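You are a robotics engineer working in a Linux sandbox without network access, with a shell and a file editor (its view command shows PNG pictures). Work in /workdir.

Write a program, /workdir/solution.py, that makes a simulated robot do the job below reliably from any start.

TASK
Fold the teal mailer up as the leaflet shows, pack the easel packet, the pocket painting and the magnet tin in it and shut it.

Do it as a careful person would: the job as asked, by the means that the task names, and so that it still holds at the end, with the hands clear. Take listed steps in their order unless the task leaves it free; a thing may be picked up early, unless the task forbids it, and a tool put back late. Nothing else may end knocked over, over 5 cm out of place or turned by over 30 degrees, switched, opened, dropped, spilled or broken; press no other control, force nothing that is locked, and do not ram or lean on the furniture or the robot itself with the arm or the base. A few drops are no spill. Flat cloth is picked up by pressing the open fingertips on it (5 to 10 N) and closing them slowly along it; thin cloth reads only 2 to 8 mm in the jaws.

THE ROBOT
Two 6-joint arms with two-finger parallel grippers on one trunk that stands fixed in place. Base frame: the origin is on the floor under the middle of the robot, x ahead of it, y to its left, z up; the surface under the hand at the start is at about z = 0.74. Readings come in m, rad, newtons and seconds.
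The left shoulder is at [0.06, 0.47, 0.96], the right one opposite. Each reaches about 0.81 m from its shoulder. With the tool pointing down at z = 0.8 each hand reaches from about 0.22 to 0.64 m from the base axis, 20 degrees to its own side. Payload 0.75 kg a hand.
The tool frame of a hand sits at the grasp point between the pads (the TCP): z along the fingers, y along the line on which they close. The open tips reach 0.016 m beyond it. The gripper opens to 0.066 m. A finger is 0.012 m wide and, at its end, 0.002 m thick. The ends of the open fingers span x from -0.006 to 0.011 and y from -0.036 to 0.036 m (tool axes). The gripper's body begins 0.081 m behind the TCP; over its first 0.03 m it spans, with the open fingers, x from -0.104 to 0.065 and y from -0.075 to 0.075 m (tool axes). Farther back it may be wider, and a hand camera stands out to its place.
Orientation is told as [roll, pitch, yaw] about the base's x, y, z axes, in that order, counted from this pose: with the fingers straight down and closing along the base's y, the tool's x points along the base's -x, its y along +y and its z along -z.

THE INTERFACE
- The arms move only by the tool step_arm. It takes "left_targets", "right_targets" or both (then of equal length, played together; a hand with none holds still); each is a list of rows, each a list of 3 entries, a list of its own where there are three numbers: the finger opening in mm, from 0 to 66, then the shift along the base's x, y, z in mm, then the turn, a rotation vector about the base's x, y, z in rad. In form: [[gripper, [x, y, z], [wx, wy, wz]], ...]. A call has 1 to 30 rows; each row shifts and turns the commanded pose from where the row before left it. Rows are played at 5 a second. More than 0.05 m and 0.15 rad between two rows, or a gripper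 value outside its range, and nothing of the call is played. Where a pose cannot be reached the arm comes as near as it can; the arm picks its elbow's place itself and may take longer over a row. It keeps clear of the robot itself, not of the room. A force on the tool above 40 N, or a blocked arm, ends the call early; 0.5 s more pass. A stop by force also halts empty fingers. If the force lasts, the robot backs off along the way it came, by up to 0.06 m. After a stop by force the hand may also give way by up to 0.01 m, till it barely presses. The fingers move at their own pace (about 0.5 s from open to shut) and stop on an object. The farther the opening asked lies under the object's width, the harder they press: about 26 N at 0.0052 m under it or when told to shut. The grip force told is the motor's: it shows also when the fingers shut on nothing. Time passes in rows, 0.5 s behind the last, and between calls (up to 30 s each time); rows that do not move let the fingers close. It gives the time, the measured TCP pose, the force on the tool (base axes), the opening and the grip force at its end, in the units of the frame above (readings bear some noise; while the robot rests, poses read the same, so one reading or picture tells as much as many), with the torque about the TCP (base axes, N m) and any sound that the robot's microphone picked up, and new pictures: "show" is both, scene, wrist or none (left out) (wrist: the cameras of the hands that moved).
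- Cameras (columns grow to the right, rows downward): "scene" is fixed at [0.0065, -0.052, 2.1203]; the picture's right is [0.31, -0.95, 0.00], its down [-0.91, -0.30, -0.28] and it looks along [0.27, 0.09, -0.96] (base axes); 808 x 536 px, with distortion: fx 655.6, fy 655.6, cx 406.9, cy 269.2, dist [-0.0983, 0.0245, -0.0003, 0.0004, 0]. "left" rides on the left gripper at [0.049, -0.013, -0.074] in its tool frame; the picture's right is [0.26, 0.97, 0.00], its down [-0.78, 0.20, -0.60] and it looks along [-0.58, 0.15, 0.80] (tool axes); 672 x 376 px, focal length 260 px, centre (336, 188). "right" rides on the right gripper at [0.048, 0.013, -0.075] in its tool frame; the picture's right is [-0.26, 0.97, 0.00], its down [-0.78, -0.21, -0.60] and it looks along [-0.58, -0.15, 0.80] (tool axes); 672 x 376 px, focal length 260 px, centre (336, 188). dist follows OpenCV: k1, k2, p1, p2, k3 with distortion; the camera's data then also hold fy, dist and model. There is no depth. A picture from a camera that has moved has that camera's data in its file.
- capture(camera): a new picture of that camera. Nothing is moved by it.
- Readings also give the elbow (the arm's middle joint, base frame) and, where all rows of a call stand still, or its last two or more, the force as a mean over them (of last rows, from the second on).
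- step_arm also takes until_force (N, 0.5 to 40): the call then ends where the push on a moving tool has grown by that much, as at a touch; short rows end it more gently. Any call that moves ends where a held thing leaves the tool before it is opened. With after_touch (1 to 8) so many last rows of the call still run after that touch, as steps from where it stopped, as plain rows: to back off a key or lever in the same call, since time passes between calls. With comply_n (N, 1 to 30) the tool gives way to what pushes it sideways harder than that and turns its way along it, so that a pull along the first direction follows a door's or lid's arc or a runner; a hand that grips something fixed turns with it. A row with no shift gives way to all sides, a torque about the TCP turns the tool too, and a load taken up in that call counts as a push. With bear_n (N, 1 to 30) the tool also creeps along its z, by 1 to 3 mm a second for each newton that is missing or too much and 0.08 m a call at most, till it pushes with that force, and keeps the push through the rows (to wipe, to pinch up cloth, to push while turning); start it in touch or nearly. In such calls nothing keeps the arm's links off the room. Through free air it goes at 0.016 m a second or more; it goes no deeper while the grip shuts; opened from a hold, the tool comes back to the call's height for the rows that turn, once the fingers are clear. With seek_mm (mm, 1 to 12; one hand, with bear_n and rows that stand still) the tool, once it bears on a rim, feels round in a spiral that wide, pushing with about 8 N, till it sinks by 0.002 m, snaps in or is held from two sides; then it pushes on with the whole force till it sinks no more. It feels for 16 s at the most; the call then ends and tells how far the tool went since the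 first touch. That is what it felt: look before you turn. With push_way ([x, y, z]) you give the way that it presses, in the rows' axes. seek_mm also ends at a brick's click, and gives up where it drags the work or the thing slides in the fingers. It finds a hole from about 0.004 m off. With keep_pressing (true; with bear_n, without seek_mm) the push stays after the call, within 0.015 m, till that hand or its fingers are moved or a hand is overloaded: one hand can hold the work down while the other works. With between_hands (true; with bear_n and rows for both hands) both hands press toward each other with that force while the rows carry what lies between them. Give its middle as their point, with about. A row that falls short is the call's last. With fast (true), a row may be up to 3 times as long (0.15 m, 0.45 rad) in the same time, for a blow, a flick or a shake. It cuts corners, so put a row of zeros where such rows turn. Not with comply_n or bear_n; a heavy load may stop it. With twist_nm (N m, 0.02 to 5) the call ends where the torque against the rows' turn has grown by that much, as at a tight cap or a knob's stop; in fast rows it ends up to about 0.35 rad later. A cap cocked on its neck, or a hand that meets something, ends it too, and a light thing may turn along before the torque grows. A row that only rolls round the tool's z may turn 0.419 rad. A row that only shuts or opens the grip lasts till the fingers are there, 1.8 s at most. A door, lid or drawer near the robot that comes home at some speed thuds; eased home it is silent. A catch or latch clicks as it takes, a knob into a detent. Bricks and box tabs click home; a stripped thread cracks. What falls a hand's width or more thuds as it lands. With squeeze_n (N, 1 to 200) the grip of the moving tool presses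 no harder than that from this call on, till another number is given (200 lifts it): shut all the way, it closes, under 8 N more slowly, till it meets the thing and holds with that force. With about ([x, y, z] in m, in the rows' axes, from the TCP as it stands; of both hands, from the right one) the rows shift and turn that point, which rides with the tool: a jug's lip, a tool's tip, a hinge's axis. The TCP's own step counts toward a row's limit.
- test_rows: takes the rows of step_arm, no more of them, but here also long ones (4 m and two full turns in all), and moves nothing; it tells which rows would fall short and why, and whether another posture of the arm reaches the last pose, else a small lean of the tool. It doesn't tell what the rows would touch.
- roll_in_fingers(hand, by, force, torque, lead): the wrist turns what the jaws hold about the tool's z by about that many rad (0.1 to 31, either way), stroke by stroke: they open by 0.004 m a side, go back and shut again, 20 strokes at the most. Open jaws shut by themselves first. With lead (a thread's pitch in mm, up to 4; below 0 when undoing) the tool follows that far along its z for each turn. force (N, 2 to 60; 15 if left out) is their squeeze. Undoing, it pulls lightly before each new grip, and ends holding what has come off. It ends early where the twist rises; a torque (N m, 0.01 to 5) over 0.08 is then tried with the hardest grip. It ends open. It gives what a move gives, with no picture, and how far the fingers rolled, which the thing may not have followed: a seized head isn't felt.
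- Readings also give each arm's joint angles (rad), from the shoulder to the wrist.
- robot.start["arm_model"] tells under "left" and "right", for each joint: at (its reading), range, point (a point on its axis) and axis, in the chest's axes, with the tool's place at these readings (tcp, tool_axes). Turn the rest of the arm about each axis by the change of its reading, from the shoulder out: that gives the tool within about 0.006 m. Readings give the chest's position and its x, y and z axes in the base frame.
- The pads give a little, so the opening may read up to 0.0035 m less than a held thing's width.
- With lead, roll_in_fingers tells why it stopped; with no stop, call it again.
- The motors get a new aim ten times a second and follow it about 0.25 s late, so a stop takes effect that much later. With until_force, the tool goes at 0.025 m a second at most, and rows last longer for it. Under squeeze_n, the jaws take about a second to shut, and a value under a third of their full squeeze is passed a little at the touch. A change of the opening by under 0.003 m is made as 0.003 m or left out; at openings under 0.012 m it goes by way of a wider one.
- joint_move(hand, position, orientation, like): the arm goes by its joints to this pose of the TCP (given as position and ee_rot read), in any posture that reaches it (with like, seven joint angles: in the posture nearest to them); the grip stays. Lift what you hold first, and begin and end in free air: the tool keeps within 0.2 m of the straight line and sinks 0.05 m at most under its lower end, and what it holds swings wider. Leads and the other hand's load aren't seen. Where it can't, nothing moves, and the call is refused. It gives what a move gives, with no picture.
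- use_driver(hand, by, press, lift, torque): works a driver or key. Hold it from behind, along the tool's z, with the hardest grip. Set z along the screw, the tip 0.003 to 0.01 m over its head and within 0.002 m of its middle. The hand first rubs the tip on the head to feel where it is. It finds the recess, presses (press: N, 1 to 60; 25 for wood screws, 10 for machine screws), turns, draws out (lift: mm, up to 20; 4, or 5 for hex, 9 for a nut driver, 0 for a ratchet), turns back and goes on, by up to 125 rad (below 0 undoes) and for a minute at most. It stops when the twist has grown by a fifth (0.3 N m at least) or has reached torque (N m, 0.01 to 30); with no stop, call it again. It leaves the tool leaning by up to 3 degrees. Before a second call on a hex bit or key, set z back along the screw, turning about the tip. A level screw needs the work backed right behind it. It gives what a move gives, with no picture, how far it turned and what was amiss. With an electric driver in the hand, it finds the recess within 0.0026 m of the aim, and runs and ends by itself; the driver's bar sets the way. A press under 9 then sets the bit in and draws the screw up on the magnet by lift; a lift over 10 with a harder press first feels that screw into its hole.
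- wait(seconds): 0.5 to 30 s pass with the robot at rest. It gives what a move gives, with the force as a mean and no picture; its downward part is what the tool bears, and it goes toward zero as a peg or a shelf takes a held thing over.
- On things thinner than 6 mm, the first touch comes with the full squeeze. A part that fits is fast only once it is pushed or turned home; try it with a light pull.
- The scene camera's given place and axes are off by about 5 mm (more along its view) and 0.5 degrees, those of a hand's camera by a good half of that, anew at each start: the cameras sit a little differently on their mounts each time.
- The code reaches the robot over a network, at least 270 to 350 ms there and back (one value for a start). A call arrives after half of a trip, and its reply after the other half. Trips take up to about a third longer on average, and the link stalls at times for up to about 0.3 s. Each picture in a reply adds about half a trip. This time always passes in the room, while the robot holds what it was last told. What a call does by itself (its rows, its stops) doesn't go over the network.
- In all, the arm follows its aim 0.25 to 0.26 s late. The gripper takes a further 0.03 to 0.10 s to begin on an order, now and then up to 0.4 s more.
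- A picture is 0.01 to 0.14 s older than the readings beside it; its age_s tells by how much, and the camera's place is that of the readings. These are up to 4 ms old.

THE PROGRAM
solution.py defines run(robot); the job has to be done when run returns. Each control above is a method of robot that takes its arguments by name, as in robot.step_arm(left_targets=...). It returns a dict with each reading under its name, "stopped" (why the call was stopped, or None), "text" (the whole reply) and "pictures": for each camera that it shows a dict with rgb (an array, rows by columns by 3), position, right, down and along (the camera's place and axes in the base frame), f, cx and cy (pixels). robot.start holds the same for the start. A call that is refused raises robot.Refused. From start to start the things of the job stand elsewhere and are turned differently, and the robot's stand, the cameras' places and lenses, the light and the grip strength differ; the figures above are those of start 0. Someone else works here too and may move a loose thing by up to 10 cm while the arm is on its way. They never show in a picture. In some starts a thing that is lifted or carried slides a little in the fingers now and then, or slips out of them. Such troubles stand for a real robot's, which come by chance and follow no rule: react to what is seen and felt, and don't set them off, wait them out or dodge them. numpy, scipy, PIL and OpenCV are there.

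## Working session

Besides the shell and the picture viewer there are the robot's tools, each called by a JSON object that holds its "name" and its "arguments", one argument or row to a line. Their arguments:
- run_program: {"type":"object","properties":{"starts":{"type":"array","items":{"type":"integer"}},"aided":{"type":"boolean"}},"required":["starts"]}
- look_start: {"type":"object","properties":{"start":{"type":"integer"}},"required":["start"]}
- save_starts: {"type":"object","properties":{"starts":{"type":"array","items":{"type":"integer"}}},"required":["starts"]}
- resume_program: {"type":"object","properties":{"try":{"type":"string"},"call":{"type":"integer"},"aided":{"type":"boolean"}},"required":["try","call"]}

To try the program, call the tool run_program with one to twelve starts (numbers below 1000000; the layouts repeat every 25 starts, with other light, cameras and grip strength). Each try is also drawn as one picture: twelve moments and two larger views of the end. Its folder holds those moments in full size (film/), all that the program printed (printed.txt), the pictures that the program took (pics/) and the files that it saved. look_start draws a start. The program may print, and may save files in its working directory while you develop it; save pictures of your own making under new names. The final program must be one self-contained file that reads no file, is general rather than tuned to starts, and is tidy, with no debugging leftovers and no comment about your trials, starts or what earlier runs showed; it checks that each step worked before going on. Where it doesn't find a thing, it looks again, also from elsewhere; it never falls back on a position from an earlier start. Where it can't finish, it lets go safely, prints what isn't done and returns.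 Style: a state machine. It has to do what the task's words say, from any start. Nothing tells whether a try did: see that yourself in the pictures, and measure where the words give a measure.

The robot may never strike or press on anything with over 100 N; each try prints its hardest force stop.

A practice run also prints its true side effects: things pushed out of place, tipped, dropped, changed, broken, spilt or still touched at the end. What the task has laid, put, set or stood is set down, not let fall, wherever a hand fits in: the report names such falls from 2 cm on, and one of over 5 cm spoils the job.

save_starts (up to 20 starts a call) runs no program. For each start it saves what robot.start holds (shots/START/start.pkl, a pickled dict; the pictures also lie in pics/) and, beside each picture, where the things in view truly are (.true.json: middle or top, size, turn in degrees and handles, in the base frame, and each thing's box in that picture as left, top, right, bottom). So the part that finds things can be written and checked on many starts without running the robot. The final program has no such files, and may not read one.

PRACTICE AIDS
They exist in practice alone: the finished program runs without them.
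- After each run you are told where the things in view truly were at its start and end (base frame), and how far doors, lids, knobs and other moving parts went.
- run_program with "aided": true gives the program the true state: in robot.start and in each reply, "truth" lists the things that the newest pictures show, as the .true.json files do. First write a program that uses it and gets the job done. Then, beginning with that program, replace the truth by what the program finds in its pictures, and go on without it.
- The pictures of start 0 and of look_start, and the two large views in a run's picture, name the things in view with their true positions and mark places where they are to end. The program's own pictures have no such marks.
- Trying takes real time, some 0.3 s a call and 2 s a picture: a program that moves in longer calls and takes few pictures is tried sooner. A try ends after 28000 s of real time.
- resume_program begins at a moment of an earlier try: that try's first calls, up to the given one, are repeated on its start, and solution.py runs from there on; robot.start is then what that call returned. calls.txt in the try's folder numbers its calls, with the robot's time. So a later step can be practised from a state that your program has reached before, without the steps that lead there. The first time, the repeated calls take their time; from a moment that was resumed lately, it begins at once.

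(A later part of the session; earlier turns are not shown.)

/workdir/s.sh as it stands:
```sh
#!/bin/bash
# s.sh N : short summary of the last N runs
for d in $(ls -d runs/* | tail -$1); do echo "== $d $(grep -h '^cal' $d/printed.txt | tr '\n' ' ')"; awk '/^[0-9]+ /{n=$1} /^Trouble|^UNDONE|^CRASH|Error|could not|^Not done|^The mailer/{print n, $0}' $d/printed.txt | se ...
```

{"name": "run_program", "arguments": {
  "starts": [1,33,12,3,16,10,24,27,29,31],
  "aided": true
}}

```text
start 1: the program ran to its end; ended at 1091 s after 403 calls; force stops 0; side effects: none; picture: runs/056_start1/film.png
truly, at the start (base frame, m): teal mailer middle [0.382, 0.135, 0.75], turned -91.0 degrees; easel packet middle [0.504, -0.222, 0.757], turned 175.0 degrees; teal mailer inside top [0.386, 0.135, 0.752], turned -91.0 degrees; pocket painting middle [0.497, 0.423, 0.757], turned -146.0 degrees; magnet tin middle [0.398, 0.412, 0.757], turned -54.0 degrees; teal mailer right front ear middle [0.293, 0.027, 0.75], turned to -0.0 degrees (shut 90.0, open 0.0); teal mailer right outer wall middle [0.38, 0.012, 0.75], turned to 0.0 degrees (shut 90.0, open 0.0); teal mailer right wall top middle [0.38, -0.026, 0.75], turned to -0.0 degrees (shut 90.0, open 0.0); teal mailer front wall middle [0.293, 0.136, 0.75], turned to 0.0 degrees (shut 90.0, open 0.0); teal mailer right inner wall middle [0.379, -0.063, 0.75], turned to -0.0 degrees (shut 90.0, open 0.0); teal mailer left inner wall middle [0.384, 0.333, 0.75], turned to -0.0 degrees (shut 90.0, open 0.0); teal mailer left wall top middle [0.384, 0.296, 0.75], turned to -0.0 degrees (shut 90.0, open 0.0); teal mailer right back ear middle [0.467, 0.025, 0.75], turned to 0.0 degrees (shut 90.0, open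 0.0); teal mailer left outer wall middle [0.383, 0.258, 0.75], turned to 0.0 degrees (shut 90.0, open 0.0); packing board middle [0.462, 0.134, 0.744], turned -91.0 degrees; teal mailer back wall middle [0.47, 0.134, 0.75], turned to -0.0 degrees (shut 90.0, open 0.0)
truly, at the end (base frame, m): teal mailer right wall top middle [0.389, -0.097, 0.82], turned to 86.3 degrees (shut 90.0, open 0.0); teal mailer left wall top middle [0.374, 0.072, 0.819], turned to 93.2 degrees (shut 90.0, open 0.0); teal mailer right lid wing middle [0.39, -0.089, 0.792], turned to 89.2 degrees (shut 90.0, open 0.0); teal mailer right outer wall middle [0.39, -0.101, 0.785], turned to 89.6 degrees (shut 90.0, open 0.0); teal mailer left lid wing middle [0.377, 0.065, 0.792], turned to 89.1 degrees (shut 90.0, open 0.0); teal mailer left outer wall middle [0.374, 0.076, 0.785], turned to 89.6 degrees (shut 90.0, open 0.0); teal mailer right inner wall middle [0.389, -0.094, 0.786], turned to 93.1 degrees (shut 90.0, open 0.0); teal mailer left inner wall middle [0.375, 0.069, 0.785], turned to 86.2 degrees (shut 90.0, open 0.0); teal mailer lid middle [0.382, -0.012, 0.817], turned to 91.4 degrees (shut 90.0, open 0.0); teal mailer front wall middle [0.328, -0.017, 0.785], turned to 89.3 degrees (shut 90.0, open 0.0); teal mailer tuck flap middle [0.331, -0.017, 0.784], turned to 88.2 degrees (shut 90.0, open 0.0); packing board middle [0.462, 0.134, 0.744], turned -91.0 degrees; teal mailer back wall middle [0.435, -0.008, 0.785], turned to 91.1 degrees (shut 90.0, open 0.0)
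truly, parts that move: teal mailer right front ear turns from 90 (shut) to 0 (open) degrees: -0 at the start, -14.2 to 166 on the way, 89.5 at the end; teal mailer right outer wall turns from 90 (shut) to 0 (open) degrees: 0 at the start, 0 to 90.6 on the way, 89.6 at the end; teal mailer right wall top turns from 90 (shut) to 0 (open) degrees: -0 at the start, -0 to 92.9 on the way, 86.3 at the end; teal mailer front wall turns from 90 (shut) to 0 (open) degrees: 0 at the start, 0 to 141.9 on the way, 89.3 at the end; teal mailer right inner wall turns from 90 (shut) to 0 (open) degrees: -0 at the start, -0 to 107.2 on the way, 93.1 at the end; teal mailer left inner wall turns from 90 (shut) to 0 (open) degrees: -0 at the start, -0 to 104.5 on the way, 86.2 at the end; teal mailer left wall top turns from 90 (shut) to 0 (open) degrees: -0 at the start, -0 to 98.9 on the way, 93.2 at the end; teal mailer right back ear turns from 90 (shut) to 0 (open) degrees: 0 at the start, 0 to 158.1 on the way, 89.5 at the end
                                                                                                                                                                                                                                                                                                                                                                                                                                                                                                                                                                                                                                                                                                                                                                                                                                                                                                                                                                                                                                                                                                                                                                                                                                                                                                                                                                                                                        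                                                                                                                                                                                                                                                                                                                                                                                                                                                                                                                                                                                                                                                                                                                                                                                                                                                                                                                                                                                                                                                                                                                                                                          .

start 33: the program ran to its end; ended at 1028 s after 370 calls; force stops 0; side effects: none; picture: runs/056_start33/film.png
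truly, at the start (base frame, m): teal mailer middle [0.273, 0.005, 0.75], turned -90.0 degrees; easel packet middle [0.348, -0.351, 0.757], turned -173.0 degrees; teal mailer inside top [0.277, 0.005, 0.752], turned -90.0 degrees; pocket painting middle [0.345, 0.352, 0.757], turned -26.0 degrees; magnet tin middle [0.501, 0.315, 0.757], turned 59.0 degrees; teal mailer right back ear middle [0.36, -0.104, 0.75], turned to 0.0 degrees (shut 90.0, open 0.0); teal mailer right outer wall middle [0.273, -0.118, 0.75], turned to 0.0 degrees (shut 90.0, open 0.0); teal mailer right wall top middle [0.272, -0.155, 0.75], turned to -0.0 degrees (shut 90.0, open 0.0); teal mailer left inner wall middle [0.273, 0.204, 0.75], turned to -0.0 degrees (shut 90.0, open 0.0); teal mailer right inner wall middle [0.272, -0.193, 0.75], turned to -0.0 degrees (shut 90.0, open 0.0); teal mailer right lid wing middle [0.448, -0.097, 0.75], turned to 0.0 degrees (shut 90.0, open 0.0); teal mailer back wall middle [0.361, 0.005, 0.75], turned to -0.0 degrees (shut 90.0, open 0.0); teal mailer left wall top middle [0.273, 0.166, 0.75], turned to -0.0 degrees (shut 90.0, open 0.0); packing board middle [0.353, 0.005, 0.744], turned -90.0 degrees; teal mailer left back ear middle [0.36, 0.114, 0.75], turned to 0.0 degrees (shut 90.0, open 0.0); teal mailer right front ear middle [0.185, -0.103, 0.75], turned to -0.0 degrees (shut 90.0, open 0.0)
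truly, at the end (base frame, m): teal mailer middle [0.364, -0.015, 0.75], turned -85.0 degrees; easel packet middle [0.349, -0.351, 0.757], turned -173.0 degrees; teal mailer inside top [0.368, -0.015, 0.752], turned -85.0 degrees; pocket painting middle [0.35, -0.017, 0.776], turned -176.0 degrees; magnet tin middle [0.368, -0.015, 0.76], turned 62.0 degrees; teal mailer right lid wing middle [0.427, -0.113, 0.872], turned to 0.0 degrees (shut 90.0, open 0.0); teal mailer left lid wing middle [0.411, 0.092, 0.872], turned to 0.0 degrees (shut 90.0, open 0.0); teal mailer right wall top middle [0.371, -0.1, 0.82], turned to 86.9 degrees (shut 90.0, open 0.0); teal mailer right outer wall middle [0.371, -0.103, 0.785], turned to 89.6 degrees (shut 90.0, open 0.0); teal mailer left wall top middle [0.357, 0.07, 0.819], turned to 93.8 degrees (shut 90.0, open 0.0); teal mailer tuck flap middle [0.42, -0.01, 0.955], turned to -0.0 degrees (shut 90.0, open 0.0); teal mailer right inner wall middle [0.37, -0.096, 0.786], turned to 92.5 degrees (shut 90.0, open 0.0); teal mailer left outer wall middle [0.357, 0.073, 0.785], turned to 89.6 degrees (shut 90.0, open 0.0); teal mailer lid middle [0.419, -0.011, 0.872], turned to -0.2 degrees (shut 90.0, open 0.0); teal mailer back wall middle [0.418, -0.011, 0.785], turned to 89.4 degrees (shut 90.0, open 0.0); teal mailer front wall middle [0.31, -0.019, 0.785], turned to 89.4 degrees (shut 90.0, open 0.0)
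truly, parts that move: teal mailer right back ear turns from 90 (shut) to 0 (open) degrees: 0 at the start, 0 to 158.1 on the way, 89.5 at the end; teal mailer right outer wall turns from 90 (shut) to 0 (open) degrees: 0 at the start, 0 to 90.5 on the way, 89.6 at the end; teal mailer right wall top turns from 90 (shut) to 0 (open) degrees: -0 at the start, -0.1 to 98.7 on the way, 86.9 at the end; teal mailer left inner wall turns from 90 (shut) to 0 (open) degrees: -0 at the start, -0 to 101.4 on the way, 85.6 at the end; teal mailer right inner wall turns from 90 (shut) to 0 (open) degrees: -0 at the start, -0.1 to 103.5 on the way, 92.5 at the end; teal mailer right lid wing turns from 90 (shut) to 0 (open) degrees: 0 at the start, 0 to 0 on the way, 0 at the end; teal mailer back wall turns from 90 (shut) to 0 (open) degrees: -0 at the start, -0 to 89.4 on the way, 89.4 at the end; teal mailer left wall top turns from 90 (shut) to 0 (open) degrees: -0 at the start, -0 to 99.2 on the way, 93.8 at the end
                                                                                                                                                                                                                                                                                                                                                                                                                                                                                                                                                                                                                                                                                                                                                                                                                                                                                                                                                                                                                                                                                                                                                                                                                                                                                                                                                                                                                               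                                                                                                                                                                                                                                                                                                                                                                                                                                                                                                                                                                                                                                                                                                                                                                                                                                                                                                                                                                                                                                                                                                                                                                   .

start 12: the program ran to its end; ended at 534 s after 186 calls; force stops 0; side effects: none; picture: runs/056_start12/film.png
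truly, at the start (base frame, m): teal mailer middle [0.336, -0.09, 0.75], turned -89.0 degrees; easel packet middle [0.495, -0.293, 0.757], turned 173.0 degrees; teal mailer inside top [0.34, -0.089, 0.752], turned -89.0 degrees; pocket painting middle [0.376, 0.207, 0.757], turned 61.0 degrees; magnet tin middle [0.503, 0.089, 0.757], turned -89.0 degrees; teal mailer left inner wall middle [0.334, 0.109, 0.75], turned to -0.0 degrees (shut 90.0, open 0.0); teal mailer left wall top middle [0.334, 0.071, 0.75], turned to -0.0 degrees (shut 90.0, open 0.0); teal mailer left front ear middle [0.248, 0.018, 0.75], turned to -0.0 degrees (shut 90.0, open 0.0); teal mailer left outer wall middle [0.335, 0.033, 0.75], turned to 0.0 degrees (shut 90.0, open 0.0); teal mailer right wall top middle [0.338, -0.25, 0.75], turned to -0.0 degrees (shut 90.0, open 0.0); teal mailer right outer wall middle [0.338, -0.213, 0.75], turned to 0.0 degrees (shut 90.0, open 0.0); teal mailer right inner wall middle [0.339, -0.288, 0.75], turned to -0.0 degrees (shut 90.0, open 0.0); teal mailer right back ear middle [0.425, -0.197, 0.75], turned to 0.0 degrees (shut 90.0, open 0.0); teal mailer right front ear middle [0.251, -0.2, 0.75], turned to -0.0 degrees (shut 90.0, open 0.0); teal mailer left back ear middle [0.422, 0.02, 0.75], turned to 0.0 degrees (shut 90.0, open 0.0); teal mailer front wall middle [0.248, -0.091, 0.75], turned to 0.0 degrees (shut 90.0, open 0.0)
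truly, at the end (base frame, m): teal mailer middle [0.416, 0.003, 0.754], turned -89.0 degrees; easel packet middle [0.52, -0.3, 0.757], turned 173.0 degrees; teal mailer inside top [0.42, 0.003, 0.756], turned -89.0 degrees; pocket painting middle [0.519, 0.215, 0.757], turned 62.0 degrees; magnet tin middle [0.277, 0.294, 0.757], turned -89.0 degrees; teal mailer left front ear middle [0.354, 0.11, 0.791], turned to -11.1 degrees (shut 90.0, open 0.0); teal mailer right front ear middle [0.36, -0.107, 0.791], turned to -11.1 degrees (shut 90.0, open 0.0); teal mailer right inner wall middle [0.42, -0.195, 0.755], turned to -0.0 degrees (shut 90.0, open 0.0); teal mailer right wall top middle [0.419, -0.158, 0.754], turned to -0.0 degrees (shut 90.0, open 0.0); teal mailer left wall top middle [0.412, 0.164, 0.755], turned to 0.0 degrees (shut 90.0, open 0.0); teal mailer left inner wall middle [0.411, 0.201, 0.755], turned to 0.0 degrees (shut 90.0, open 0.0); teal mailer left outer wall middle [0.413, 0.126, 0.754], turned to 0.2 degrees (shut 90.0, open 0.0); teal mailer right outer wall middle [0.419, -0.12, 0.754], turned to 0.1 degrees (shut 90.0, open 0.0); teal mailer front wall middle [0.362, 0.002, 0.792], turned to 85.8 degrees (shut 90.0, open 0.0); packing board middle [0.417, -0.089, 0.744], turned -89.0 degrees; teal mailer left back ear middle [0.496, 0.09, 0.78], turned to 89.2 degrees (shut 90.0, open 0.0)
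truly, parts that move: teal mailer left inner wall turns from 90 (shut) to 0 (open) degrees: -0 at the start, -0 to -0 on the way, 0 at the end; teal mailer left wall top turns from 90 (shut) to 0 (open) degrees: -0 at the start, -0 to -0 on the way, 0 at the end; teal mailer left front ear turns from 90 (shut) to 0 (open) degrees: -0 at the start, -26.4 to 0.4 on the way, -11.1 at the end; teal mailer left outer wall turns from 90 (shut) to 0 (open) degrees: 0 at the start, 0 to 1.1 on the way, 0.2 at the end; teal mailer right wall top turns from 90 (shut) to 0 (open) degrees: -0 at the start, -0.1 to -0 on the way, -0 at the end; teal mailer right outer wall turns from 90 (shut) to 0 (open) degrees: 0 at the start, 0 to 0.6 on the way, 0.1 at the end; teal mailer right inner wall turns from 90 (shut) to 0 (open) degrees: -0 at the start, -0 to -0 on the way, -0 at the end; teal mailer right back ear turns from 90 (shut) to 0 (open) degrees: 0 at the start, 0 to 159.3 on the way, 90.3 at the end
                                                                                                                                                                                                                                                                                                                                                                                                                                                                                                                                                                                                                                                                                                                                                                                                                                                                                                                                                                                                                                                                                                                                                                                                                                                                                                                                                                                                                                          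                                                                                                                                                                                                                                                                                                                                                                                                                                                                                                                                                                                                                                                                                                                                                                                                                                                                                                                                                                                                                                                                                                                                                        .

start 3: the program ran to its end; ended at 509 s after 189 calls; force stops 0; side effects: none; picture: runs/056_start3/film.png
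truly, at the start (base frame, m): teal mailer middle [0.328, 0.042, 0.75], turned -89.0 degrees; easel packet middle [0.493, -0.237, 0.757], turned 29.0 degrees; teal mailer inside top [0.332, 0.042, 0.752], turned -89.0 degrees; pocket painting middle [0.434, 0.395, 0.757], turned -113.0 degrees; magnet tin middle [0.43, 0.292, 0.757], turned 68.0 degrees; teal mailer right outer wall middle [0.329, -0.081, 0.75], turned to 0.0 degrees (shut 90.0, open 0.0); teal mailer right wall top middle [0.329, -0.119, 0.75], turned to -0.0 degrees (shut 90.0, open 0.0); teal mailer right back ear middle [0.416, -0.066, 0.75], turned to 0.0 degrees (shut 90.0, open 0.0); teal mailer right inner wall middle [0.33, -0.156, 0.75], turned to -0.0 degrees (shut 90.0, open 0.0); teal mailer left inner wall middle [0.326, 0.24, 0.75], turned to -0.0 degrees (shut 90.0, open 0.0); teal mailer right front ear middle [0.242, -0.068, 0.75], turned to -0.0 degrees (shut 90.0, open 0.0); teal mailer left wall top middle [0.326, 0.203, 0.75], turned to -0.0 degrees (shut 90.0, open 0.0); teal mailer left back ear middle [0.414, 0.151, 0.75], turned to 0.0 degrees (shut 90.0, open 0.0); teal mailer back wall middle [0.416, 0.042, 0.75], turned to -0.0 degrees (shut 90.0, open 0.0); teal mailer left outer wall middle [0.327, 0.165, 0.75], turned to 0.0 degrees (shut 90.0, open 0.0); packing board middle [0.408, 0.042, 0.744], turned -89.0 degrees
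truly, at the end (base frame, m): teal mailer middle [0.417, 0.003, 0.768], turned -86.0 degrees; easel packet middle [0.52, -0.248, 0.757], turned 29.0 degrees; teal mailer inside top [0.421, 0.003, 0.768], turned -86.0 degrees; pocket painting middle [0.435, 0.394, 0.757], turned -113.0 degrees; magnet tin middle [0.488, 0.297, 0.757], turned 67.0 degrees; teal mailer left front ear middle [0.364, 0.108, 0.817], turned to -4.5 degrees (shut 90.0, open 0.0); teal mailer right front ear middle [0.378, -0.109, 0.817], turned to -4.5 degrees (shut 90.0, open 0.0); teal mailer left wall top middle [0.406, 0.163, 0.768], turned to 0.1 degrees (shut 90.0, open 0.0); teal mailer left inner wall middle [0.403, 0.2, 0.768], turned to 0.0 degrees (shut 90.0, open 0.0); teal mailer right wall top middle [0.428, -0.158, 0.768], turned to -0.0 degrees (shut 90.0, open 0.0); teal mailer right inner wall middle [0.43, -0.195, 0.768], turned to -0.0 degrees (shut 90.0, open 0.0); teal mailer left outer wall middle [0.408, 0.126, 0.768], turned to 0.4 degrees (shut 90.0, open 0.0); teal mailer right outer wall middle [0.425, -0.12, 0.768], turned to 0.2 degrees (shut 90.0, open 0.0); teal mailer front wall middle [0.373, 0.0, 0.818], turned to 84.8 degrees (shut 90.0, open 0.0); teal mailer left back ear middle [0.488, 0.093, 0.782], turned to 89.3 degrees (shut 90.0, open 0.0); teal mailer right back ear middle [0.499, -0.077, 0.782], turned to 89.6 degrees (shut 90.0, open 0.0)
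truly, parts that move: teal mailer right outer wall turns from 90 (shut) to 0 (open) degrees: 0 at the start, 0 to 0.3 on the way, 0.2 at the end; teal mailer right wall top turns from 90 (shut) to 0 (open) degrees: -0 at the start, -0.1 to -0 on the way, -0 at the end; teal mailer right back ear turns from 90 (shut) to 0 (open) degrees: 0 at the start, 0 to 155.5 on the way, 89.6 at the end; teal mailer right inner wall turns from 90 (shut) to 0 (open) degrees: -0 at the start, -0 to -0 on the way, -0 at the end; teal mailer left inner wall turns from 90 (shut) to 0 (open) degrees: -0 at the start, -0 to -0 on the way, 0 at the end; teal mailer right front ear turns from 90 (shut) to 0 (open) degrees: -0 at the start, -16.7 to -0 on the way, -4.5 at the end; teal mailer left wall top turns from 90 (shut) to 0 (open) degrees: -0 at the start, -0 to 0.1 on the way, 0.1 at the end; teal mailer left back ear turns from 90 (shut) to 0 (open) degrees: 0 at the start, 0 to 155.3 on the way, 89.3 at the end
                                                                                                                                                                                                                                                                                                                                                                                                                                                                                                                                                                                                                                                                                                                                                                                                                                                                                                                                                                                                                                                                                                                                                                                                                                                                                                                                                                                                                                       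                                                                                                                                                                                                                                                                                                                                                                                                                                                                                                                                                                                                                                                                                                                                                                                                                                                                                                                                                                                                                                                                                                                                                           .

start 16: the program ran to its end; ended at 1208 s after 441 calls; force stops 0; side effects: none; picture: runs/056_start16/film.png
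truly, at the start (base frame, m): teal mailer middle [0.329, 0.125, 0.75], turned -90.0 degrees; easel packet middle [0.388, -0.221, 0.757], turned 141.0 degrees; teal mailer inside top [0.333, 0.125, 0.752], turned -90.0 degrees; pocket painting middle [0.5, 0.474, 0.757], turned -174.0 degrees; magnet tin middle [0.516, 0.315, 0.757], turned -138.0 degrees; teal mailer right outer wall middle [0.329, 0.001, 0.75], turned to 0.0 degrees (shut 90.0, open 0.0); teal mailer right wall top middle [0.329, -0.036, 0.75], turned to -0.0 degrees (shut 90.0, open 0.0); teal mailer right back ear middle [0.416, 0.016, 0.75], turned to 0.0 degrees (shut 90.0, open 0.0); teal mailer right inner wall middle [0.329, -0.074, 0.75], turned to -0.0 degrees (shut 90.0, open 0.0); teal mailer right front ear middle [0.242, 0.016, 0.75], turned to -0.0 degrees (shut 90.0, open 0.0); teal mailer back wall middle [0.417, 0.125, 0.75], turned to -0.0 degrees (shut 90.0, open 0.0); packing board middle [0.409, 0.125, 0.744], turned -90.0 degrees; teal mailer right lid wing middle [0.504, 0.022, 0.75], turned to 0.0 degrees (shut 90.0, open 0.0); teal mailer front wall middle [0.241, 0.124, 0.75], turned to 0.0 degrees (shut 90.0, open 0.0); teal mailer left wall top middle [0.329, 0.285, 0.75], turned to -0.0 degrees (shut 90.0, open 0.0); teal mailer left inner wall middle [0.329, 0.323, 0.75], turned to -0.0 degrees (shut 90.0, open 0.0)
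truly, at the end (base frame, m): teal mailer middle [0.467, 0.092, 0.75], turned -88.0 degrees; easel packet middle [0.475, 0.122, 0.781], turned 90.0 degrees; pocket painting middle [0.455, 0.072, 0.776], turned -1.0 degrees; magnet tin middle [0.47, 0.084, 0.76], turned 23.0 degrees; teal mailer right wall top middle [0.47, 0.007, 0.82], turned to 84.9 degrees (shut 90.0, open 0.0); teal mailer right front ear middle [0.44, 0.006, 0.783], turned to 90.0 degrees (shut 90.0, open 0.0); teal mailer right lid wing middle [0.467, 0.015, 0.833], turned to 90.1 degrees (shut 90.0, open 0.0); teal mailer right outer wall middle [0.47, 0.003, 0.785], turned to 89.6 degrees (shut 90.0, open 0.0); teal mailer right inner wall middle [0.47, 0.011, 0.786], turned to 94.5 degrees (shut 90.0, open 0.0); teal mailer front wall middle [0.413, 0.09, 0.785], turned to 90.5 degrees (shut 90.0, open 0.0); teal mailer lid middle [0.48, 0.092, 0.853], turned to 50.7 degrees (shut 90.0, open 0.0); teal mailer tuck flap middle [0.41, 0.09, 0.874], turned to 59.7 degrees (shut 90.0, open 0.0); teal mailer back wall middle [0.521, 0.094, 0.785], turned to 90.3 degrees (shut 90.0, open 0.0); packing board middle [0.411, 0.124, 0.744], turned -90.0 degrees; teal mailer left lid wing middle [0.461, 0.169, 0.833], turned to 88.9 degrees (shut 90.0, open 0.0); teal mailer left wall top middle [0.464, 0.177, 0.819], turned to 91.0 degrees (shut 90.0, open 0.0)
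truly, parts that move: teal mailer right outer wall turns from 90 (shut) to 0 (open) degrees: 0 at the start, 0 to 90.5 on the way, 89.6 at the end; teal mailer right wall top turns from 90 (shut) to 0 (open) degrees: -0 at the start, -0.3 to 98.1 on the way, 84.9 at the end; teal mailer right back ear turns from 90 (shut) to 0 (open) degrees: 0 at the start, 0 to 156.9 on the way, 89.6 at the end; teal mailer right inner wall turns from 90 (shut) to 0 (open) degrees: -0 at the start, -0 to 106 on the way, 94.5 at the end; teal mailer right front ear turns from 90 (shut) to 0 (open) degrees: -0 at the start, -24.3 to 164.8 on the way, 90 at the end; teal mailer back wall turns from 90 (shut) to 0 (open) degrees: -0 at the start, -0 to 91.1 on the way, 90.3 at the end; teal mailer right lid wing turns from 90 (shut) to 0 (open) degrees: 0 at the start, 0 to 152.3 on the way, 90.1 at the end; teal mailer front wall turns from 90 (shut) to 0 (open) degrees: 0 at the start, 0 to 145.4 on the way, 90.5 at the end
                                                                                                                                                                                                                                                                                                                                                                                                                                                                                                                                                                                                                                                                                                                                                                                                                                                                                                                                                                                                                                                                                                                                                                                                                                                                                                                                                                                                                               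                                                                                                                                                                                                                                                                                                                                                                                                                                                                                                                                                                                                                                                                                                                                                                                                                                                                                                                                                                                                                                                                                                                                                                   .

start 10: the program ran to its end; ended at 1110 s after 415 calls; force stops 0; side effects: none; picture: runs/056_start10/film.png
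truly, at the start (base frame, m): teal mailer middle [0.287, -0.002, 0.75], turned -89.0 degrees; easel packet middle [0.396, -0.345, 0.757], turned -47.0 degrees; teal mailer inside top [0.291, -0.001, 0.752], turned -89.0 degrees; pocket painting middle [0.358, 0.333, 0.757], turned 109.0 degrees; magnet tin middle [0.464, 0.336, 0.757], turned -164.0 degrees; teal mailer right outer wall middle [0.289, -0.125, 0.75], turned to 0.0 degrees (shut 90.0, open 0.0); teal mailer right back ear middle [0.376, -0.109, 0.75], turned to 0.0 degrees (shut 90.0, open 0.0); teal mailer right wall top middle [0.289, -0.162, 0.75], turned to -0.0 degrees (shut 90.0, open 0.0); teal mailer right inner wall middle [0.29, -0.2, 0.75], turned to -0.0 degrees (shut 90.0, open 0.0); teal mailer back wall middle [0.376, -0.001, 0.75], turned to -0.0 degrees (shut 90.0, open 0.0); teal mailer right front ear middle [0.202, -0.111, 0.75], turned to -0.0 degrees (shut 90.0, open 0.0); teal mailer right lid wing middle [0.464, -0.102, 0.75], turned to 0.0 degrees (shut 90.0, open 0.0); packing board middle [0.367, -0.001, 0.744], turned -89.0 degrees; teal mailer left inner wall middle [0.285, 0.197, 0.75], turned to -0.0 degrees (shut 90.0, open 0.0); teal mailer left wall top middle [0.286, 0.159, 0.75], turned to -0.0 degrees (shut 90.0, open 0.0); teal mailer front wall middle [0.199, -0.002, 0.75], turned to 0.0 degrees (shut 90.0, open 0.0)
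truly, at the end (base frame, m): teal mailer middle [0.457, 0.069, 0.75], turned -99.0 degrees; easel packet middle [0.458, 0.062, 0.792], turned 82.0 degrees; pocket painting middle [0.456, 0.074, 0.776], turned -9.0 degrees; magnet tin middle [0.458, 0.071, 0.76], turned 6.0 degrees; teal mailer right wall top middle [0.443, -0.015, 0.82], turned to 85.9 degrees (shut 90.0, open 0.0); teal mailer right lid wing middle [0.443, -0.008, 0.831], turned to 88.4 degrees (shut 90.0, open 0.0); teal mailer right outer wall middle [0.443, -0.019, 0.785], turned to 89.6 degrees (shut 90.0, open 0.0); teal mailer right front ear middle [0.414, -0.011, 0.783], turned to 89.7 degrees (shut 90.0, open 0.0); teal mailer right inner wall middle [0.444, -0.012, 0.786], turned to 93.5 degrees (shut 90.0, open 0.0); packing board middle [0.369, -0.001, 0.744], turned -89.0 degrees; teal mailer lid middle [0.47, 0.067, 0.851], turned to 53.8 degrees (shut 90.0, open 0.0); teal mailer front wall middle [0.404, 0.077, 0.785], turned to 90.6 degrees (shut 90.0, open 0.0); teal mailer tuck flap middle [0.4, 0.078, 0.871], turned to 58.9 degrees (shut 90.0, open 0.0); teal mailer back wall middle [0.51, 0.06, 0.785], turned to 89.2 degrees (shut 90.0, open 0.0); teal mailer left lid wing middle [0.467, 0.146, 0.831], turned to 88.4 degrees (shut 90.0, open 0.0); teal mailer left inner wall middle [0.469, 0.149, 0.786], turned to 94.6 degrees (shut 90.0, open 0.0)
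truly, parts that move: teal mailer right outer wall turns from 90 (shut) to 0 (open) degrees: 0 at the start, 0 to 90.6 on the way, 89.6 at the end; teal mailer right back ear turns from 90 (shut) to 0 (open) degrees: 0 at the start, 0 to 157.9 on the way, 89.5 at the end; teal mailer right wall top turns from 90 (shut) to 0 (open) degrees: -0 at the start, -0.2 to 98 on the way, 85.9 at the end; teal mailer right inner wall turns from 90 (shut) to 0 (open) degrees: -0 at the start, -0 to 107.3 on the way, 93.5 at the end; teal mailer back wall turns from 90 (shut) to 0 (open) degrees: -0 at the start, -0 to 91.1 on the way, 89.2 at the end; teal mailer right front ear turns from 90 (shut) to 0 (open) degrees: -0 at the start, -26.7 to 167.2 on the way, 89.7 at the end; teal mailer right lid wing turns from 90 (shut) to 0 (open) degrees: 0 at the start, 0 to 146.9 on the way, 88.4 at the end; teal mailer left inner wall turns from 90 (shut) to 0 (open) degrees: -0 at the start, -0 to 109.5 on the way, 94.6 at the end
                                                                                                                                                                                                                                                                                                                                                                                                                                                                                                                                                                                                                                                                                                                                                                                                                                                                                                                                                                                                                                                                                                                                                                                                                                                                                                                                                                                                                      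                                                                                                                                                                                                                                                                                                                                                                                                                                                                                                                                                                                                                                                                                                                                                                                                                                                                                                                                                                                                                                                                                                                                                                            .

start 24: the program ran to its end; ended at 457 s after 167 calls; force stops 0; side effects: none; picture: runs/056_start24/film.png
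truly, at the start (base frame, m): teal mailer middle [0.328, 0.115, 0.75], turned -89.0 degrees; easel packet middle [0.486, -0.139, 0.757], turned 136.0 degrees; teal mailer inside top [0.332, 0.115, 0.752], turned -89.0 degrees; pocket painting middle [0.539, 0.453, 0.757], turned -149.0 degrees; magnet tin middle [0.389, 0.446, 0.757], turned 73.0 degrees; teal mailer right outer wall middle [0.33, -0.008, 0.75], turned to 0.0 degrees (shut 90.0, open 0.0); teal mailer right wall top middle [0.331, -0.046, 0.75], turned to -0.0 degrees (shut 90.0, open 0.0); teal mailer right inner wall middle [0.331, -0.083, 0.75], turned to -0.0 degrees (shut 90.0, open 0.0); teal mailer right back ear middle [0.417, 0.008, 0.75], turned to 0.0 degrees (shut 90.0, open 0.0); teal mailer right front ear middle [0.243, 0.005, 0.75], turned to -0.0 degrees (shut 90.0, open 0.0); teal mailer back wall middle [0.417, 0.117, 0.75], turned to -0.0 degrees (shut 90.0, open 0.0); packing board middle [0.408, 0.116, 0.744], turned -89.0 degrees; teal mailer right lid wing middle [0.505, 0.015, 0.75], turned to 0.0 degrees (shut 90.0, open 0.0); teal mailer front wall middle [0.24, 0.113, 0.75], turned to 0.0 degrees (shut 90.0, open 0.0); teal mailer lid middle [0.504, 0.118, 0.75], turned to -0.0 degrees (shut 90.0, open 0.0); teal mailer left inner wall middle [0.325, 0.313, 0.75], turned to -0.0 degrees (shut 90.0, open 0.0)
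truly, at the end (base frame, m): teal mailer middle [0.423, 0.002, 0.778], turned -86.0 degrees; easel packet middle [0.553, -0.234, 0.757], turned 180.0 degrees; teal mailer inside top [0.427, 0.002, 0.777], turned -86.0 degrees; pocket painting middle [0.539, 0.452, 0.757], turned -149.0 degrees; magnet tin middle [0.39, 0.446, 0.757], turned 73.0 degrees; teal mailer left front ear middle [0.341, 0.106, 0.821], turned to 0.0 degrees (shut 90.0, open 0.0); teal mailer left wall top middle [0.413, 0.162, 0.778], turned to 0.1 degrees (shut 90.0, open 0.0); teal mailer left outer wall middle [0.415, 0.124, 0.778], turned to 0.0 degrees (shut 90.0, open 0.0); teal mailer left inner wall middle [0.411, 0.199, 0.778], turned to 0.0 degrees (shut 90.0, open 0.0); packing board middle [0.408, 0.116, 0.744], turned -89.0 degrees; teal mailer front wall middle [0.347, -0.003, 0.822], turned to 0.0 degrees (shut 90.0, open 0.0); teal mailer left back ear middle [0.492, 0.091, 0.781], turned to 90.3 degrees (shut 90.0, open 0.0); teal mailer back wall middle [0.504, 0.007, 0.757], turned to 40.5 degrees (shut 90.0, open 0.0); teal mailer left lid wing middle [0.582, 0.114, 0.773], turned to 0.0 degrees (shut 90.0, open 0.0); teal mailer right front ear middle [0.354, -0.112, 0.821], turned to 0.1 degrees (shut 90.0, open 0.0); teal mailer right back ear middle [0.503, -0.078, 0.781], turned to 90.1 degrees (shut 90.0, open 0.0)
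truly, parts that move: teal mailer right outer wall turns from 90 (shut) to 0 (open) degrees: 0 at the start, 0 to 0.1 on the way, 0 at the end; teal mailer right wall top turns from 90 (shut) to 0 (open) degrees: -0 at the start, -0.1 to -0 on the way, -0.1 at the end; teal mailer right inner wall turns from 90 (shut) to 0 (open) degrees: -0 at the start, -0 to -0 on the way, -0 at the end; teal mailer right back ear turns from 90 (shut) to 0 (open) degrees: 0 at the start, 0 to 156.2 on the way, 90.1 at the end; teal mailer right front ear turns from 90 (shut) to 0 (open) degrees: -0 at the start, -0 to 0.1 on the way, 0.1 at the end; teal mailer back wall turns from 90 (shut) to 0 (open) degrees: -0 at the start, -0 to 85.5 on the way, 40.5 at the end; teal mailer right lid wing turns from 90 (shut) to 0 (open) degrees: 0 at the start, -0.5 to 0 on the way, -0.5 at the end; teal mailer front wall turns from 90 (shut) to 0 (open) degrees: 0 at the start, 0 to 0.1 on the way, 0 at the end
                                                                                                                                                                                                                                                                                                                                                                                                                                                                                                                                                                                                                                                                                                                                                                                                                                                                                                                                                                                                                                                                                                                                                                                                                                                                                                                                                                                                                                                  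                                                                                                                                                                                                                                                                                                                                                                                                                                                                                                                                                                                                                                                                                                                                                                                                                                                                                                                                                                                                                                                                                                                                                .

start 27: the program ran to its end; ended at 1036 s after 391 calls; force stops 0; side effects: none; picture: runs/056_start27/film.png
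truly, at the start (base frame, m): teal mailer middle [0.331, 0.046, 0.75], turned -90.0 degrees; easel packet middle [0.449, -0.26, 0.757], turned 28.0 degrees; teal mailer inside top [0.335, 0.046, 0.752], turned -90.0 degrees; pocket painting middle [0.519, 0.377, 0.757], turned -161.0 degrees; magnet tin middle [0.369, 0.356, 0.757], turned 152.0 degrees; teal mailer right outer wall middle [0.331, -0.077, 0.75], turned to 0.0 degrees (shut 90.0, open 0.0); teal mailer right back ear middle [0.418, -0.063, 0.75], turned to 0.0 degrees (shut 90.0, open 0.0); teal mailer back wall middle [0.42, 0.046, 0.75], turned to -0.0 degrees (shut 90.0, open 0.0); teal mailer right wall top middle [0.331, -0.114, 0.75], turned to -0.0 degrees (shut 90.0, open 0.0); packing board middle [0.411, 0.046, 0.744], turned -90.0 degrees; teal mailer right front ear middle [0.244, -0.062, 0.75], turned to -0.0 degrees (shut 90.0, open 0.0); teal mailer front wall middle [0.243, 0.047, 0.75], turned to 0.0 degrees (shut 90.0, open 0.0); teal mailer right inner wall middle [0.331, -0.152, 0.75], turned to -0.0 degrees (shut 90.0, open 0.0); teal mailer left inner wall middle [0.332, 0.244, 0.75], turned to -0.0 degrees (shut 90.0, open 0.0); teal mailer left wall top middle [0.332, 0.207, 0.75], turned to -0.0 degrees (shut 90.0, open 0.0); teal mailer right lid wing middle [0.506, -0.057, 0.75], turned to 0.0 degrees (shut 90.0, open 0.0)
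truly, at the end (base frame, m): teal mailer right wall top middle [0.382, -0.095, 0.82], turned to 85.1 degrees (shut 90.0, open 0.0); teal mailer left wall top middle [0.366, 0.074, 0.82], turned to 87.2 degrees (shut 90.0, open 0.0); teal mailer right lid wing middle [0.383, -0.087, 0.792], turned to 89.2 degrees (shut 90.0, open 0.0); teal mailer right outer wall middle [0.382, -0.099, 0.785], turned to 89.6 degrees (shut 90.0, open 0.0); teal mailer right inner wall middle [0.381, -0.092, 0.786], turned to 94.3 degrees (shut 90.0, open 0.0); teal mailer left lid wing middle [0.368, 0.067, 0.792], turned to 89.2 degrees (shut 90.0, open 0.0); teal mailer left outer wall middle [0.365, 0.078, 0.785], turned to 89.6 degrees (shut 90.0, open 0.0); teal mailer left inner wall middle [0.366, 0.071, 0.786], turned to 92.2 degrees (shut 90.0, open 0.0); teal mailer lid middle [0.374, -0.01, 0.817], turned to 91.4 degrees (shut 90.0, open 0.0); teal mailer front wall middle [0.319, -0.016, 0.785], turned to 89.3 degrees (shut 90.0, open 0.0); teal mailer tuck flap middle [0.322, -0.015, 0.784], turned to 88.2 degrees (shut 90.0, open 0.0); teal mailer back wall middle [0.427, -0.005, 0.785], turned to 91.1 degrees (shut 90.0, open 0.0); packing board middle [0.413, 0.046, 0.744], turned -90.0 degrees
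truly, parts that move: teal mailer right outer wall turns from 90 (shut) to 0 (open) degrees: 0 at the start, 0 to 90.4 on the way, 89.6 at the end; teal mailer right back ear turns from 90 (shut) to 0 (open) degrees: 0 at the start, 0 to 154.3 on the way, 89.5 at the end; teal mailer back wall turns from 90 (shut) to 0 (open) degrees: -0 at the start, -0 to 91.1 on the way, 91.1 at the end; teal mailer right wall top turns from 90 (shut) to 0 (open) degrees: -0 at the start, -0 to 96.2 on the way, 85.1 at the end; teal mailer right front ear turns from 90 (shut) to 0 (open) degrees: -0 at the start, -20.2 to 165.8 on the way, 89.5 at the end; teal mailer front wall turns from 90 (shut) to 0 (open) degrees: 0 at the start, 0 to 143.9 on the way, 89.3 at the end; teal mailer right inner wall turns from 90 (shut) to 0 (open) degrees: -0 at the start, -0 to 105.2 on the way, 94.3 at the end; teal mailer left inner wall turns from 90 (shut) to 0 (open) degrees: -0 at the start, -0 to 109.2 on the way, 92.2 at the end
                                                                                                                                                                                                                                                                                                                                                                                                                                                                                                                                                                                                                                                                                                                                                                                                                                                                                                                                                                                                                                                                                                                                                                                                                                                                                                                                                                                                                          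                                                                                                                                                                                                                                                                                                                                                                                                                                                                                                                                                                                                                                                                                                                                                                                                                                                                                                                                                                                                                                                                                                                                                                        .

start 29: the program ran to its end; ended at 1112 s after 425 calls; force stops 0; side effects: none; picture: runs/056_start29/film.png
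truly, at the start (base frame, m): teal mailer middle [0.272, 0.058, 0.75], turned -90.0 degrees; easel packet middle [0.423, -0.292, 0.757], turned 98.0 degrees; teal mailer inside top [0.276, 0.058, 0.752], turned -90.0 degrees; pocket painting middle [0.421, 0.414, 0.757], turned -57.0 degrees; magnet tin middle [0.473, 0.247, 0.757], turned 162.0 degrees; teal mailer right back ear middle [0.36, -0.05, 0.75], turned to 0.0 degrees (shut 90.0, open 0.0); teal mailer right outer wall middle [0.273, -0.065, 0.75], turned to -0.0 degrees (shut 90.0, open 0.0); teal mailer right wall top middle [0.273, -0.103, 0.75], turned to -0.0 degrees (shut 90.0, open 0.0); teal mailer right inner wall middle [0.273, -0.14, 0.75], turned to 0.0 degrees (shut 90.0, open 0.0); teal mailer right lid wing middle [0.448, -0.043, 0.75], turned to 0.0 degrees (shut 90.0, open 0.0); teal mailer back wall middle [0.36, 0.059, 0.75], turned to -0.0 degrees (shut 90.0, open 0.0); packing board middle [0.352, 0.059, 0.744], turned -90.0 degrees; teal mailer right front ear middle [0.185, -0.051, 0.75], turned to -0.0 degrees (shut 90.0, open 0.0); teal mailer lid middle [0.447, 0.06, 0.75], turned to -0.0 degrees (shut 90.0, open 0.0); teal mailer front wall middle [0.183, 0.058, 0.75], turned to 0.0 degrees (shut 90.0, open 0.0); teal mailer left back ear middle [0.358, 0.168, 0.75], turned to 0.0 degrees (shut 90.0, open 0.0)
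truly, at the end (base frame, m): teal mailer middle [0.475, 0.072, 0.75], turned -103.0 degrees; easel packet middle [0.473, 0.066, 0.792], turned -103.0 degrees; pocket painting middle [0.469, 0.064, 0.776], turned 168.0 degrees; magnet tin middle [0.472, 0.065, 0.76], turned -30.0 degrees; teal mailer right wall top middle [0.455, -0.011, 0.82], turned to 88.4 degrees (shut 90.0, open 0.0); teal mailer right lid wing middle [0.455, -0.002, 0.831], turned to 89.2 degrees (shut 90.0, open 0.0); teal mailer right outer wall middle [0.454, -0.014, 0.785], turned to 89.6 degrees (shut 90.0, open 0.0); teal mailer right front ear middle [0.426, -0.004, 0.783], turned to 89.5 degrees (shut 90.0, open 0.0); teal mailer lid middle [0.488, 0.069, 0.851], turned to 53.5 degrees (shut 90.0, open 0.0); teal mailer front wall middle [0.423, 0.085, 0.785], turned to 90.6 degrees (shut 90.0, open 0.0); teal mailer tuck flap middle [0.419, 0.086, 0.872], turned to 58.0 degrees (shut 90.0, open 0.0); teal mailer back wall middle [0.528, 0.06, 0.785], turned to 89.3 degrees (shut 90.0, open 0.0); packing board middle [0.353, 0.059, 0.744], turned -89.0 degrees; teal mailer left lid wing middle [0.491, 0.148, 0.831], turned to 88.4 degrees (shut 90.0, open 0.0); teal mailer left inner wall middle [0.494, 0.152, 0.786], turned to 92.5 degrees (shut 90.0, open 0.0); teal mailer left wall top middle [0.495, 0.155, 0.82], turned to 86.9 degrees (shut 90.0, open 0.0)
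truly, parts that move: teal mailer right back ear turns from 90 (shut) to 0 (open) degrees: 0 at the start, 0 to 158.3 on the way, 89.5 at the end; teal mailer right outer wall turns from 90 (shut) to 0 (open) degrees: -0 at the start, -0 to 90.6 on the way, 89.6 at the end; teal mailer right wall top turns from 90 (shut) to 0 (open) degrees: -0 at the start, -0.1 to 98.9 on the way, 88.4 at the end; teal mailer right inner wall turns from 90 (shut) to 0 (open) degrees: 0 at the start, 0 to 104.2 on the way, 91 at the end; teal mailer right lid wing turns from 90 (shut) to 0 (open) degrees: 0 at the start, 0 to 153.5 on the way, 89.2 at the end; teal mailer back wall turns from 90 (shut) to 0 (open) degrees: -0 at the start, -0 to 91.1 on the way, 89.3 at the end; teal mailer right front ear turns from 90 (shut) to 0 (open) degrees: -0 at the start, -23.2 to 166.8 on the way, 89.5 at the end; teal mailer lid turns from 90 (shut) to 0 (open) degrees: -0 at the start, -1.9 to 86.7 on the way, 53.5 at the end
                                                                                                                                                                                                                                                                                                                                                                                                                                                                                                                                                                                                                                                                                                                                                                                                                                                                                                                                                                                                                                                                                                                                                                                                                                                                                                                                                                                                                                 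                                                                                                                                                                                                                                                                                                                                                                                                                                                                                                                                                                                                                                                                                                                                                                                                                                                                                                                                                                                                                                                                                                                                                                 .

start 31: the program ran to its end; ended at 1133 s after 430 calls; force stops 0; side effects: none; picture: runs/056_start31/film.png
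truly, at the start (base frame, m): teal mailer middle [0.281, -0.047, 0.75], turned -89.0 degrees; easel packet middle [0.31, -0.363, 0.757], turned 64.0 degrees; teal mailer inside top [0.285, -0.047, 0.752], turned -89.0 degrees; pocket painting middle [0.347, 0.314, 0.757], turned -161.0 degrees; magnet tin middle [0.438, 0.247, 0.757], turned 168.0 degrees; teal mailer left wall top middle [0.278, 0.113, 0.75], turned to -0.0 degrees (shut 90.0, open 0.0); teal mailer left inner wall middle [0.277, 0.151, 0.75], turned to -0.0 degrees (shut 90.0, open 0.0); teal mailer left back ear middle [0.366, 0.063, 0.75], turned to 0.0 degrees (shut 90.0, open 0.0); teal mailer left outer wall middle [0.279, 0.076, 0.75], turned to 0.0 degrees (shut 90.0, open 0.0); teal mailer left lid wing middle [0.454, 0.058, 0.75], turned to 0.0 degrees (shut 90.0, open 0.0); teal mailer left front ear middle [0.192, 0.06, 0.75], turned to -0.0 degrees (shut 90.0, open 0.0); teal mailer right back ear middle [0.369, -0.155, 0.75], turned to 0.0 degrees (shut 90.0, open 0.0); teal mailer right outer wall middle [0.283, -0.17, 0.75], turned to 0.0 degrees (shut 90.0, open 0.0); teal mailer back wall middle [0.369, -0.046, 0.75], turned to -0.0 degrees (shut 90.0, open 0.0); packing board middle [0.361, -0.046, 0.744], turned -89.0 degrees; teal mailer right wall top middle [0.283, -0.208, 0.75], turned to -0.0 degrees (shut 90.0, open 0.0)
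truly, at the end (base frame, m): teal mailer middle [0.479, 0.087, 0.75], turned -99.0 degrees; easel packet middle [0.473, 0.083, 0.792], turned -99.0 degrees; pocket painting middle [0.469, 0.087, 0.776], turned -9.0 degrees; magnet tin middle [0.478, 0.088, 0.76], turned -19.0 degrees; teal mailer right wall top middle [0.466, 0.003, 0.82], turned to 86.9 degrees (shut 90.0, open 0.0); teal mailer right lid wing middle [0.465, 0.014, 0.83], turned to 94.9 degrees (shut 90.0, open 0.0); teal mailer right outer wall middle [0.465, 0.0, 0.785], turned to 89.6 degrees (shut 90.0, open 0.0); teal mailer right front ear middle [0.436, 0.008, 0.783], turned to 89.5 degrees (shut 90.0, open 0.0); teal mailer right inner wall middle [0.466, 0.007, 0.786], turned to 92.5 degrees (shut 90.0, open 0.0); packing board middle [0.362, -0.046, 0.744], turned -89.0 degrees; teal mailer lid middle [0.492, 0.085, 0.851], turned to 53.9 degrees (shut 90.0, open 0.0); teal mailer front wall middle [0.427, 0.096, 0.785], turned to 90.6 degrees (shut 90.0, open 0.0); teal mailer tuck flap middle [0.423, 0.097, 0.871], turned to 58.4 degrees (shut 90.0, open 0.0); teal mailer back wall middle [0.533, 0.079, 0.785], turned to 89.2 degrees (shut 90.0, open 0.0); teal mailer left lid wing middle [0.49, 0.164, 0.83], turned to 88.4 degrees (shut 90.0, open 0.0); teal mailer left inner wall middle [0.493, 0.168, 0.786], turned to 93.8 degrees (shut 90.0, open 0.0)
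truly, parts that move: teal mailer left wall top turns from 90 (shut) to 0 (open) degrees: -0 at the start, -0.4 to 98.1 on the way, 85.6 at the end; teal mailer left inner wall turns from 90 (shut) to 0 (open) degrees: -0 at the start, -0 to 104.8 on the way, 93.8 at the end; teal mailer left back ear turns from 90 (shut) to 0 (open) degrees: 0 at the start, 0 to 158.8 on the way, 89.5 at the end; teal mailer left outer wall turns from 90 (shut) to 0 (open) degrees: 0 at the start, 0 to 90.4 on the way, 89.6 at the end; teal mailer left lid wing turns from 90 (shut) to 0 (open) degrees: 0 at the start, 0 to 146.1 on the way, 88.4 at the end; teal mailer left front ear turns from 90 (shut) to 0 (open) degrees: -0 at the start, -22 to 162 on the way, 89.5 at the end; teal mailer right back ear turns from 90 (shut) to 0 (open) degrees: 0 at the start, 0 to 157.3 on the way, 89.5 at the end; teal mailer right outer wall turns from 90 (shut) to 0 (open) degrees: 0 at the start, 0 to 90.5 on the way, 89.6 at the end
                                                                                                                                                                                                                                                                                                                                                                                                                                                                                                                                                                                                                                                                                                                                                                                                                                                                                                                                                                                                                                                                                                                                                                                                                                                                                                                                                                                                                            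                                                                                                                                                                                                                                                                                                                                                                                                                                                                                                                                                                                                                                                                                                                                                                                                                                                                                                                                                                                                                                                                                                                                                                      .
```

```bash
cd /workdir; ./s.sh 10 110 | uniq -f1
```

```text
== runs/056_start1 cal 12 miss 1.9 (374,138) 
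281  'pack the magnet tin, the pocket painting and the easel packet': the magnet tin has moved.
403 UNDONE []
== runs/056_start10 cal 12 miss 1.3 (292,-3) 
390  'shut the lid': the lid does not stay shut.
402  'shut the lid': the wall is not in the jaws.
415 UNDONE ['shut the lid']
== runs/056_start12 cal 12 miss 2.1 (336,-92) 
171  'raise the front wall': the mailer does not look as expected.
186 UNDONE ['raise the front wall', 'fold the front ears', 'raise the right side wall', 'roll the right side w
== runs/056_start16 cal 12 miss 3.2 (339,126) 
288  'pack the magnet tin, the pocket painting and the easel packet': the magnet tin has moved.
415  'shut the lid': the mailer has moved.
428  'shut the lid': the wall is not in the jaws.
441 UNDONE ['shut the lid']
== runs/056_start24 cal 12 miss 1.9 (322,116) 
133  'raise the front wall': the front wall did not lift.
146  'raise the front wall': the easel packet has moved.
167  'raise the front wall': the mailer does not look as expected.
167 UNDONE ['raise the front wall', 'fold the front ears', 'raise the right side wall', 'roll the right side w
== runs/056_start27 cal 12 miss 1.8 (335,47) 
391 UNDONE []
== runs/056_start29 cal 12 miss 1.5 (280,60) 
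399  'shut the lid': the mailer has moved.
412  'shut the lid': the wall is not in the jaws.
425 UNDONE ['shut the lid']
== runs/056_start3 cal 11 miss 5.4 (327,37) 
143  'raise the front wall': the front wall did not lift.
182  'raise the front wall': the mailer does not look as expected.
189 UNDONE ['raise the front wall', 'fold the front ears', 'raise the right side wall', 'roll the right side w
== runs/056_start31 cal 12 miss 1.9 (281,-45) 
404  'shut the lid': the mailer has moved.
417  'shut the lid': the wall is not in the jaws.
430 UNDONE ['shut the lid']
== runs/056_start33 cal 12 miss 1.6 (274,5) 
131  'raise the front wall': the front wall did not lift.
310  'pack the magnet tin, the pocket painting and the easel packet': the magnet tin has moved.
356  'pack the magnet tin, the pocket painting and the easel packet': the pocket painting does not lie in the 
370  'pack the magnet tin, the pocket painting and the easel packet': not all things are to be seen.
370 UNDONE ['pack the magnet tin, the pocket painting and the easel packet', "fold the lid's wings and tuck fl
```

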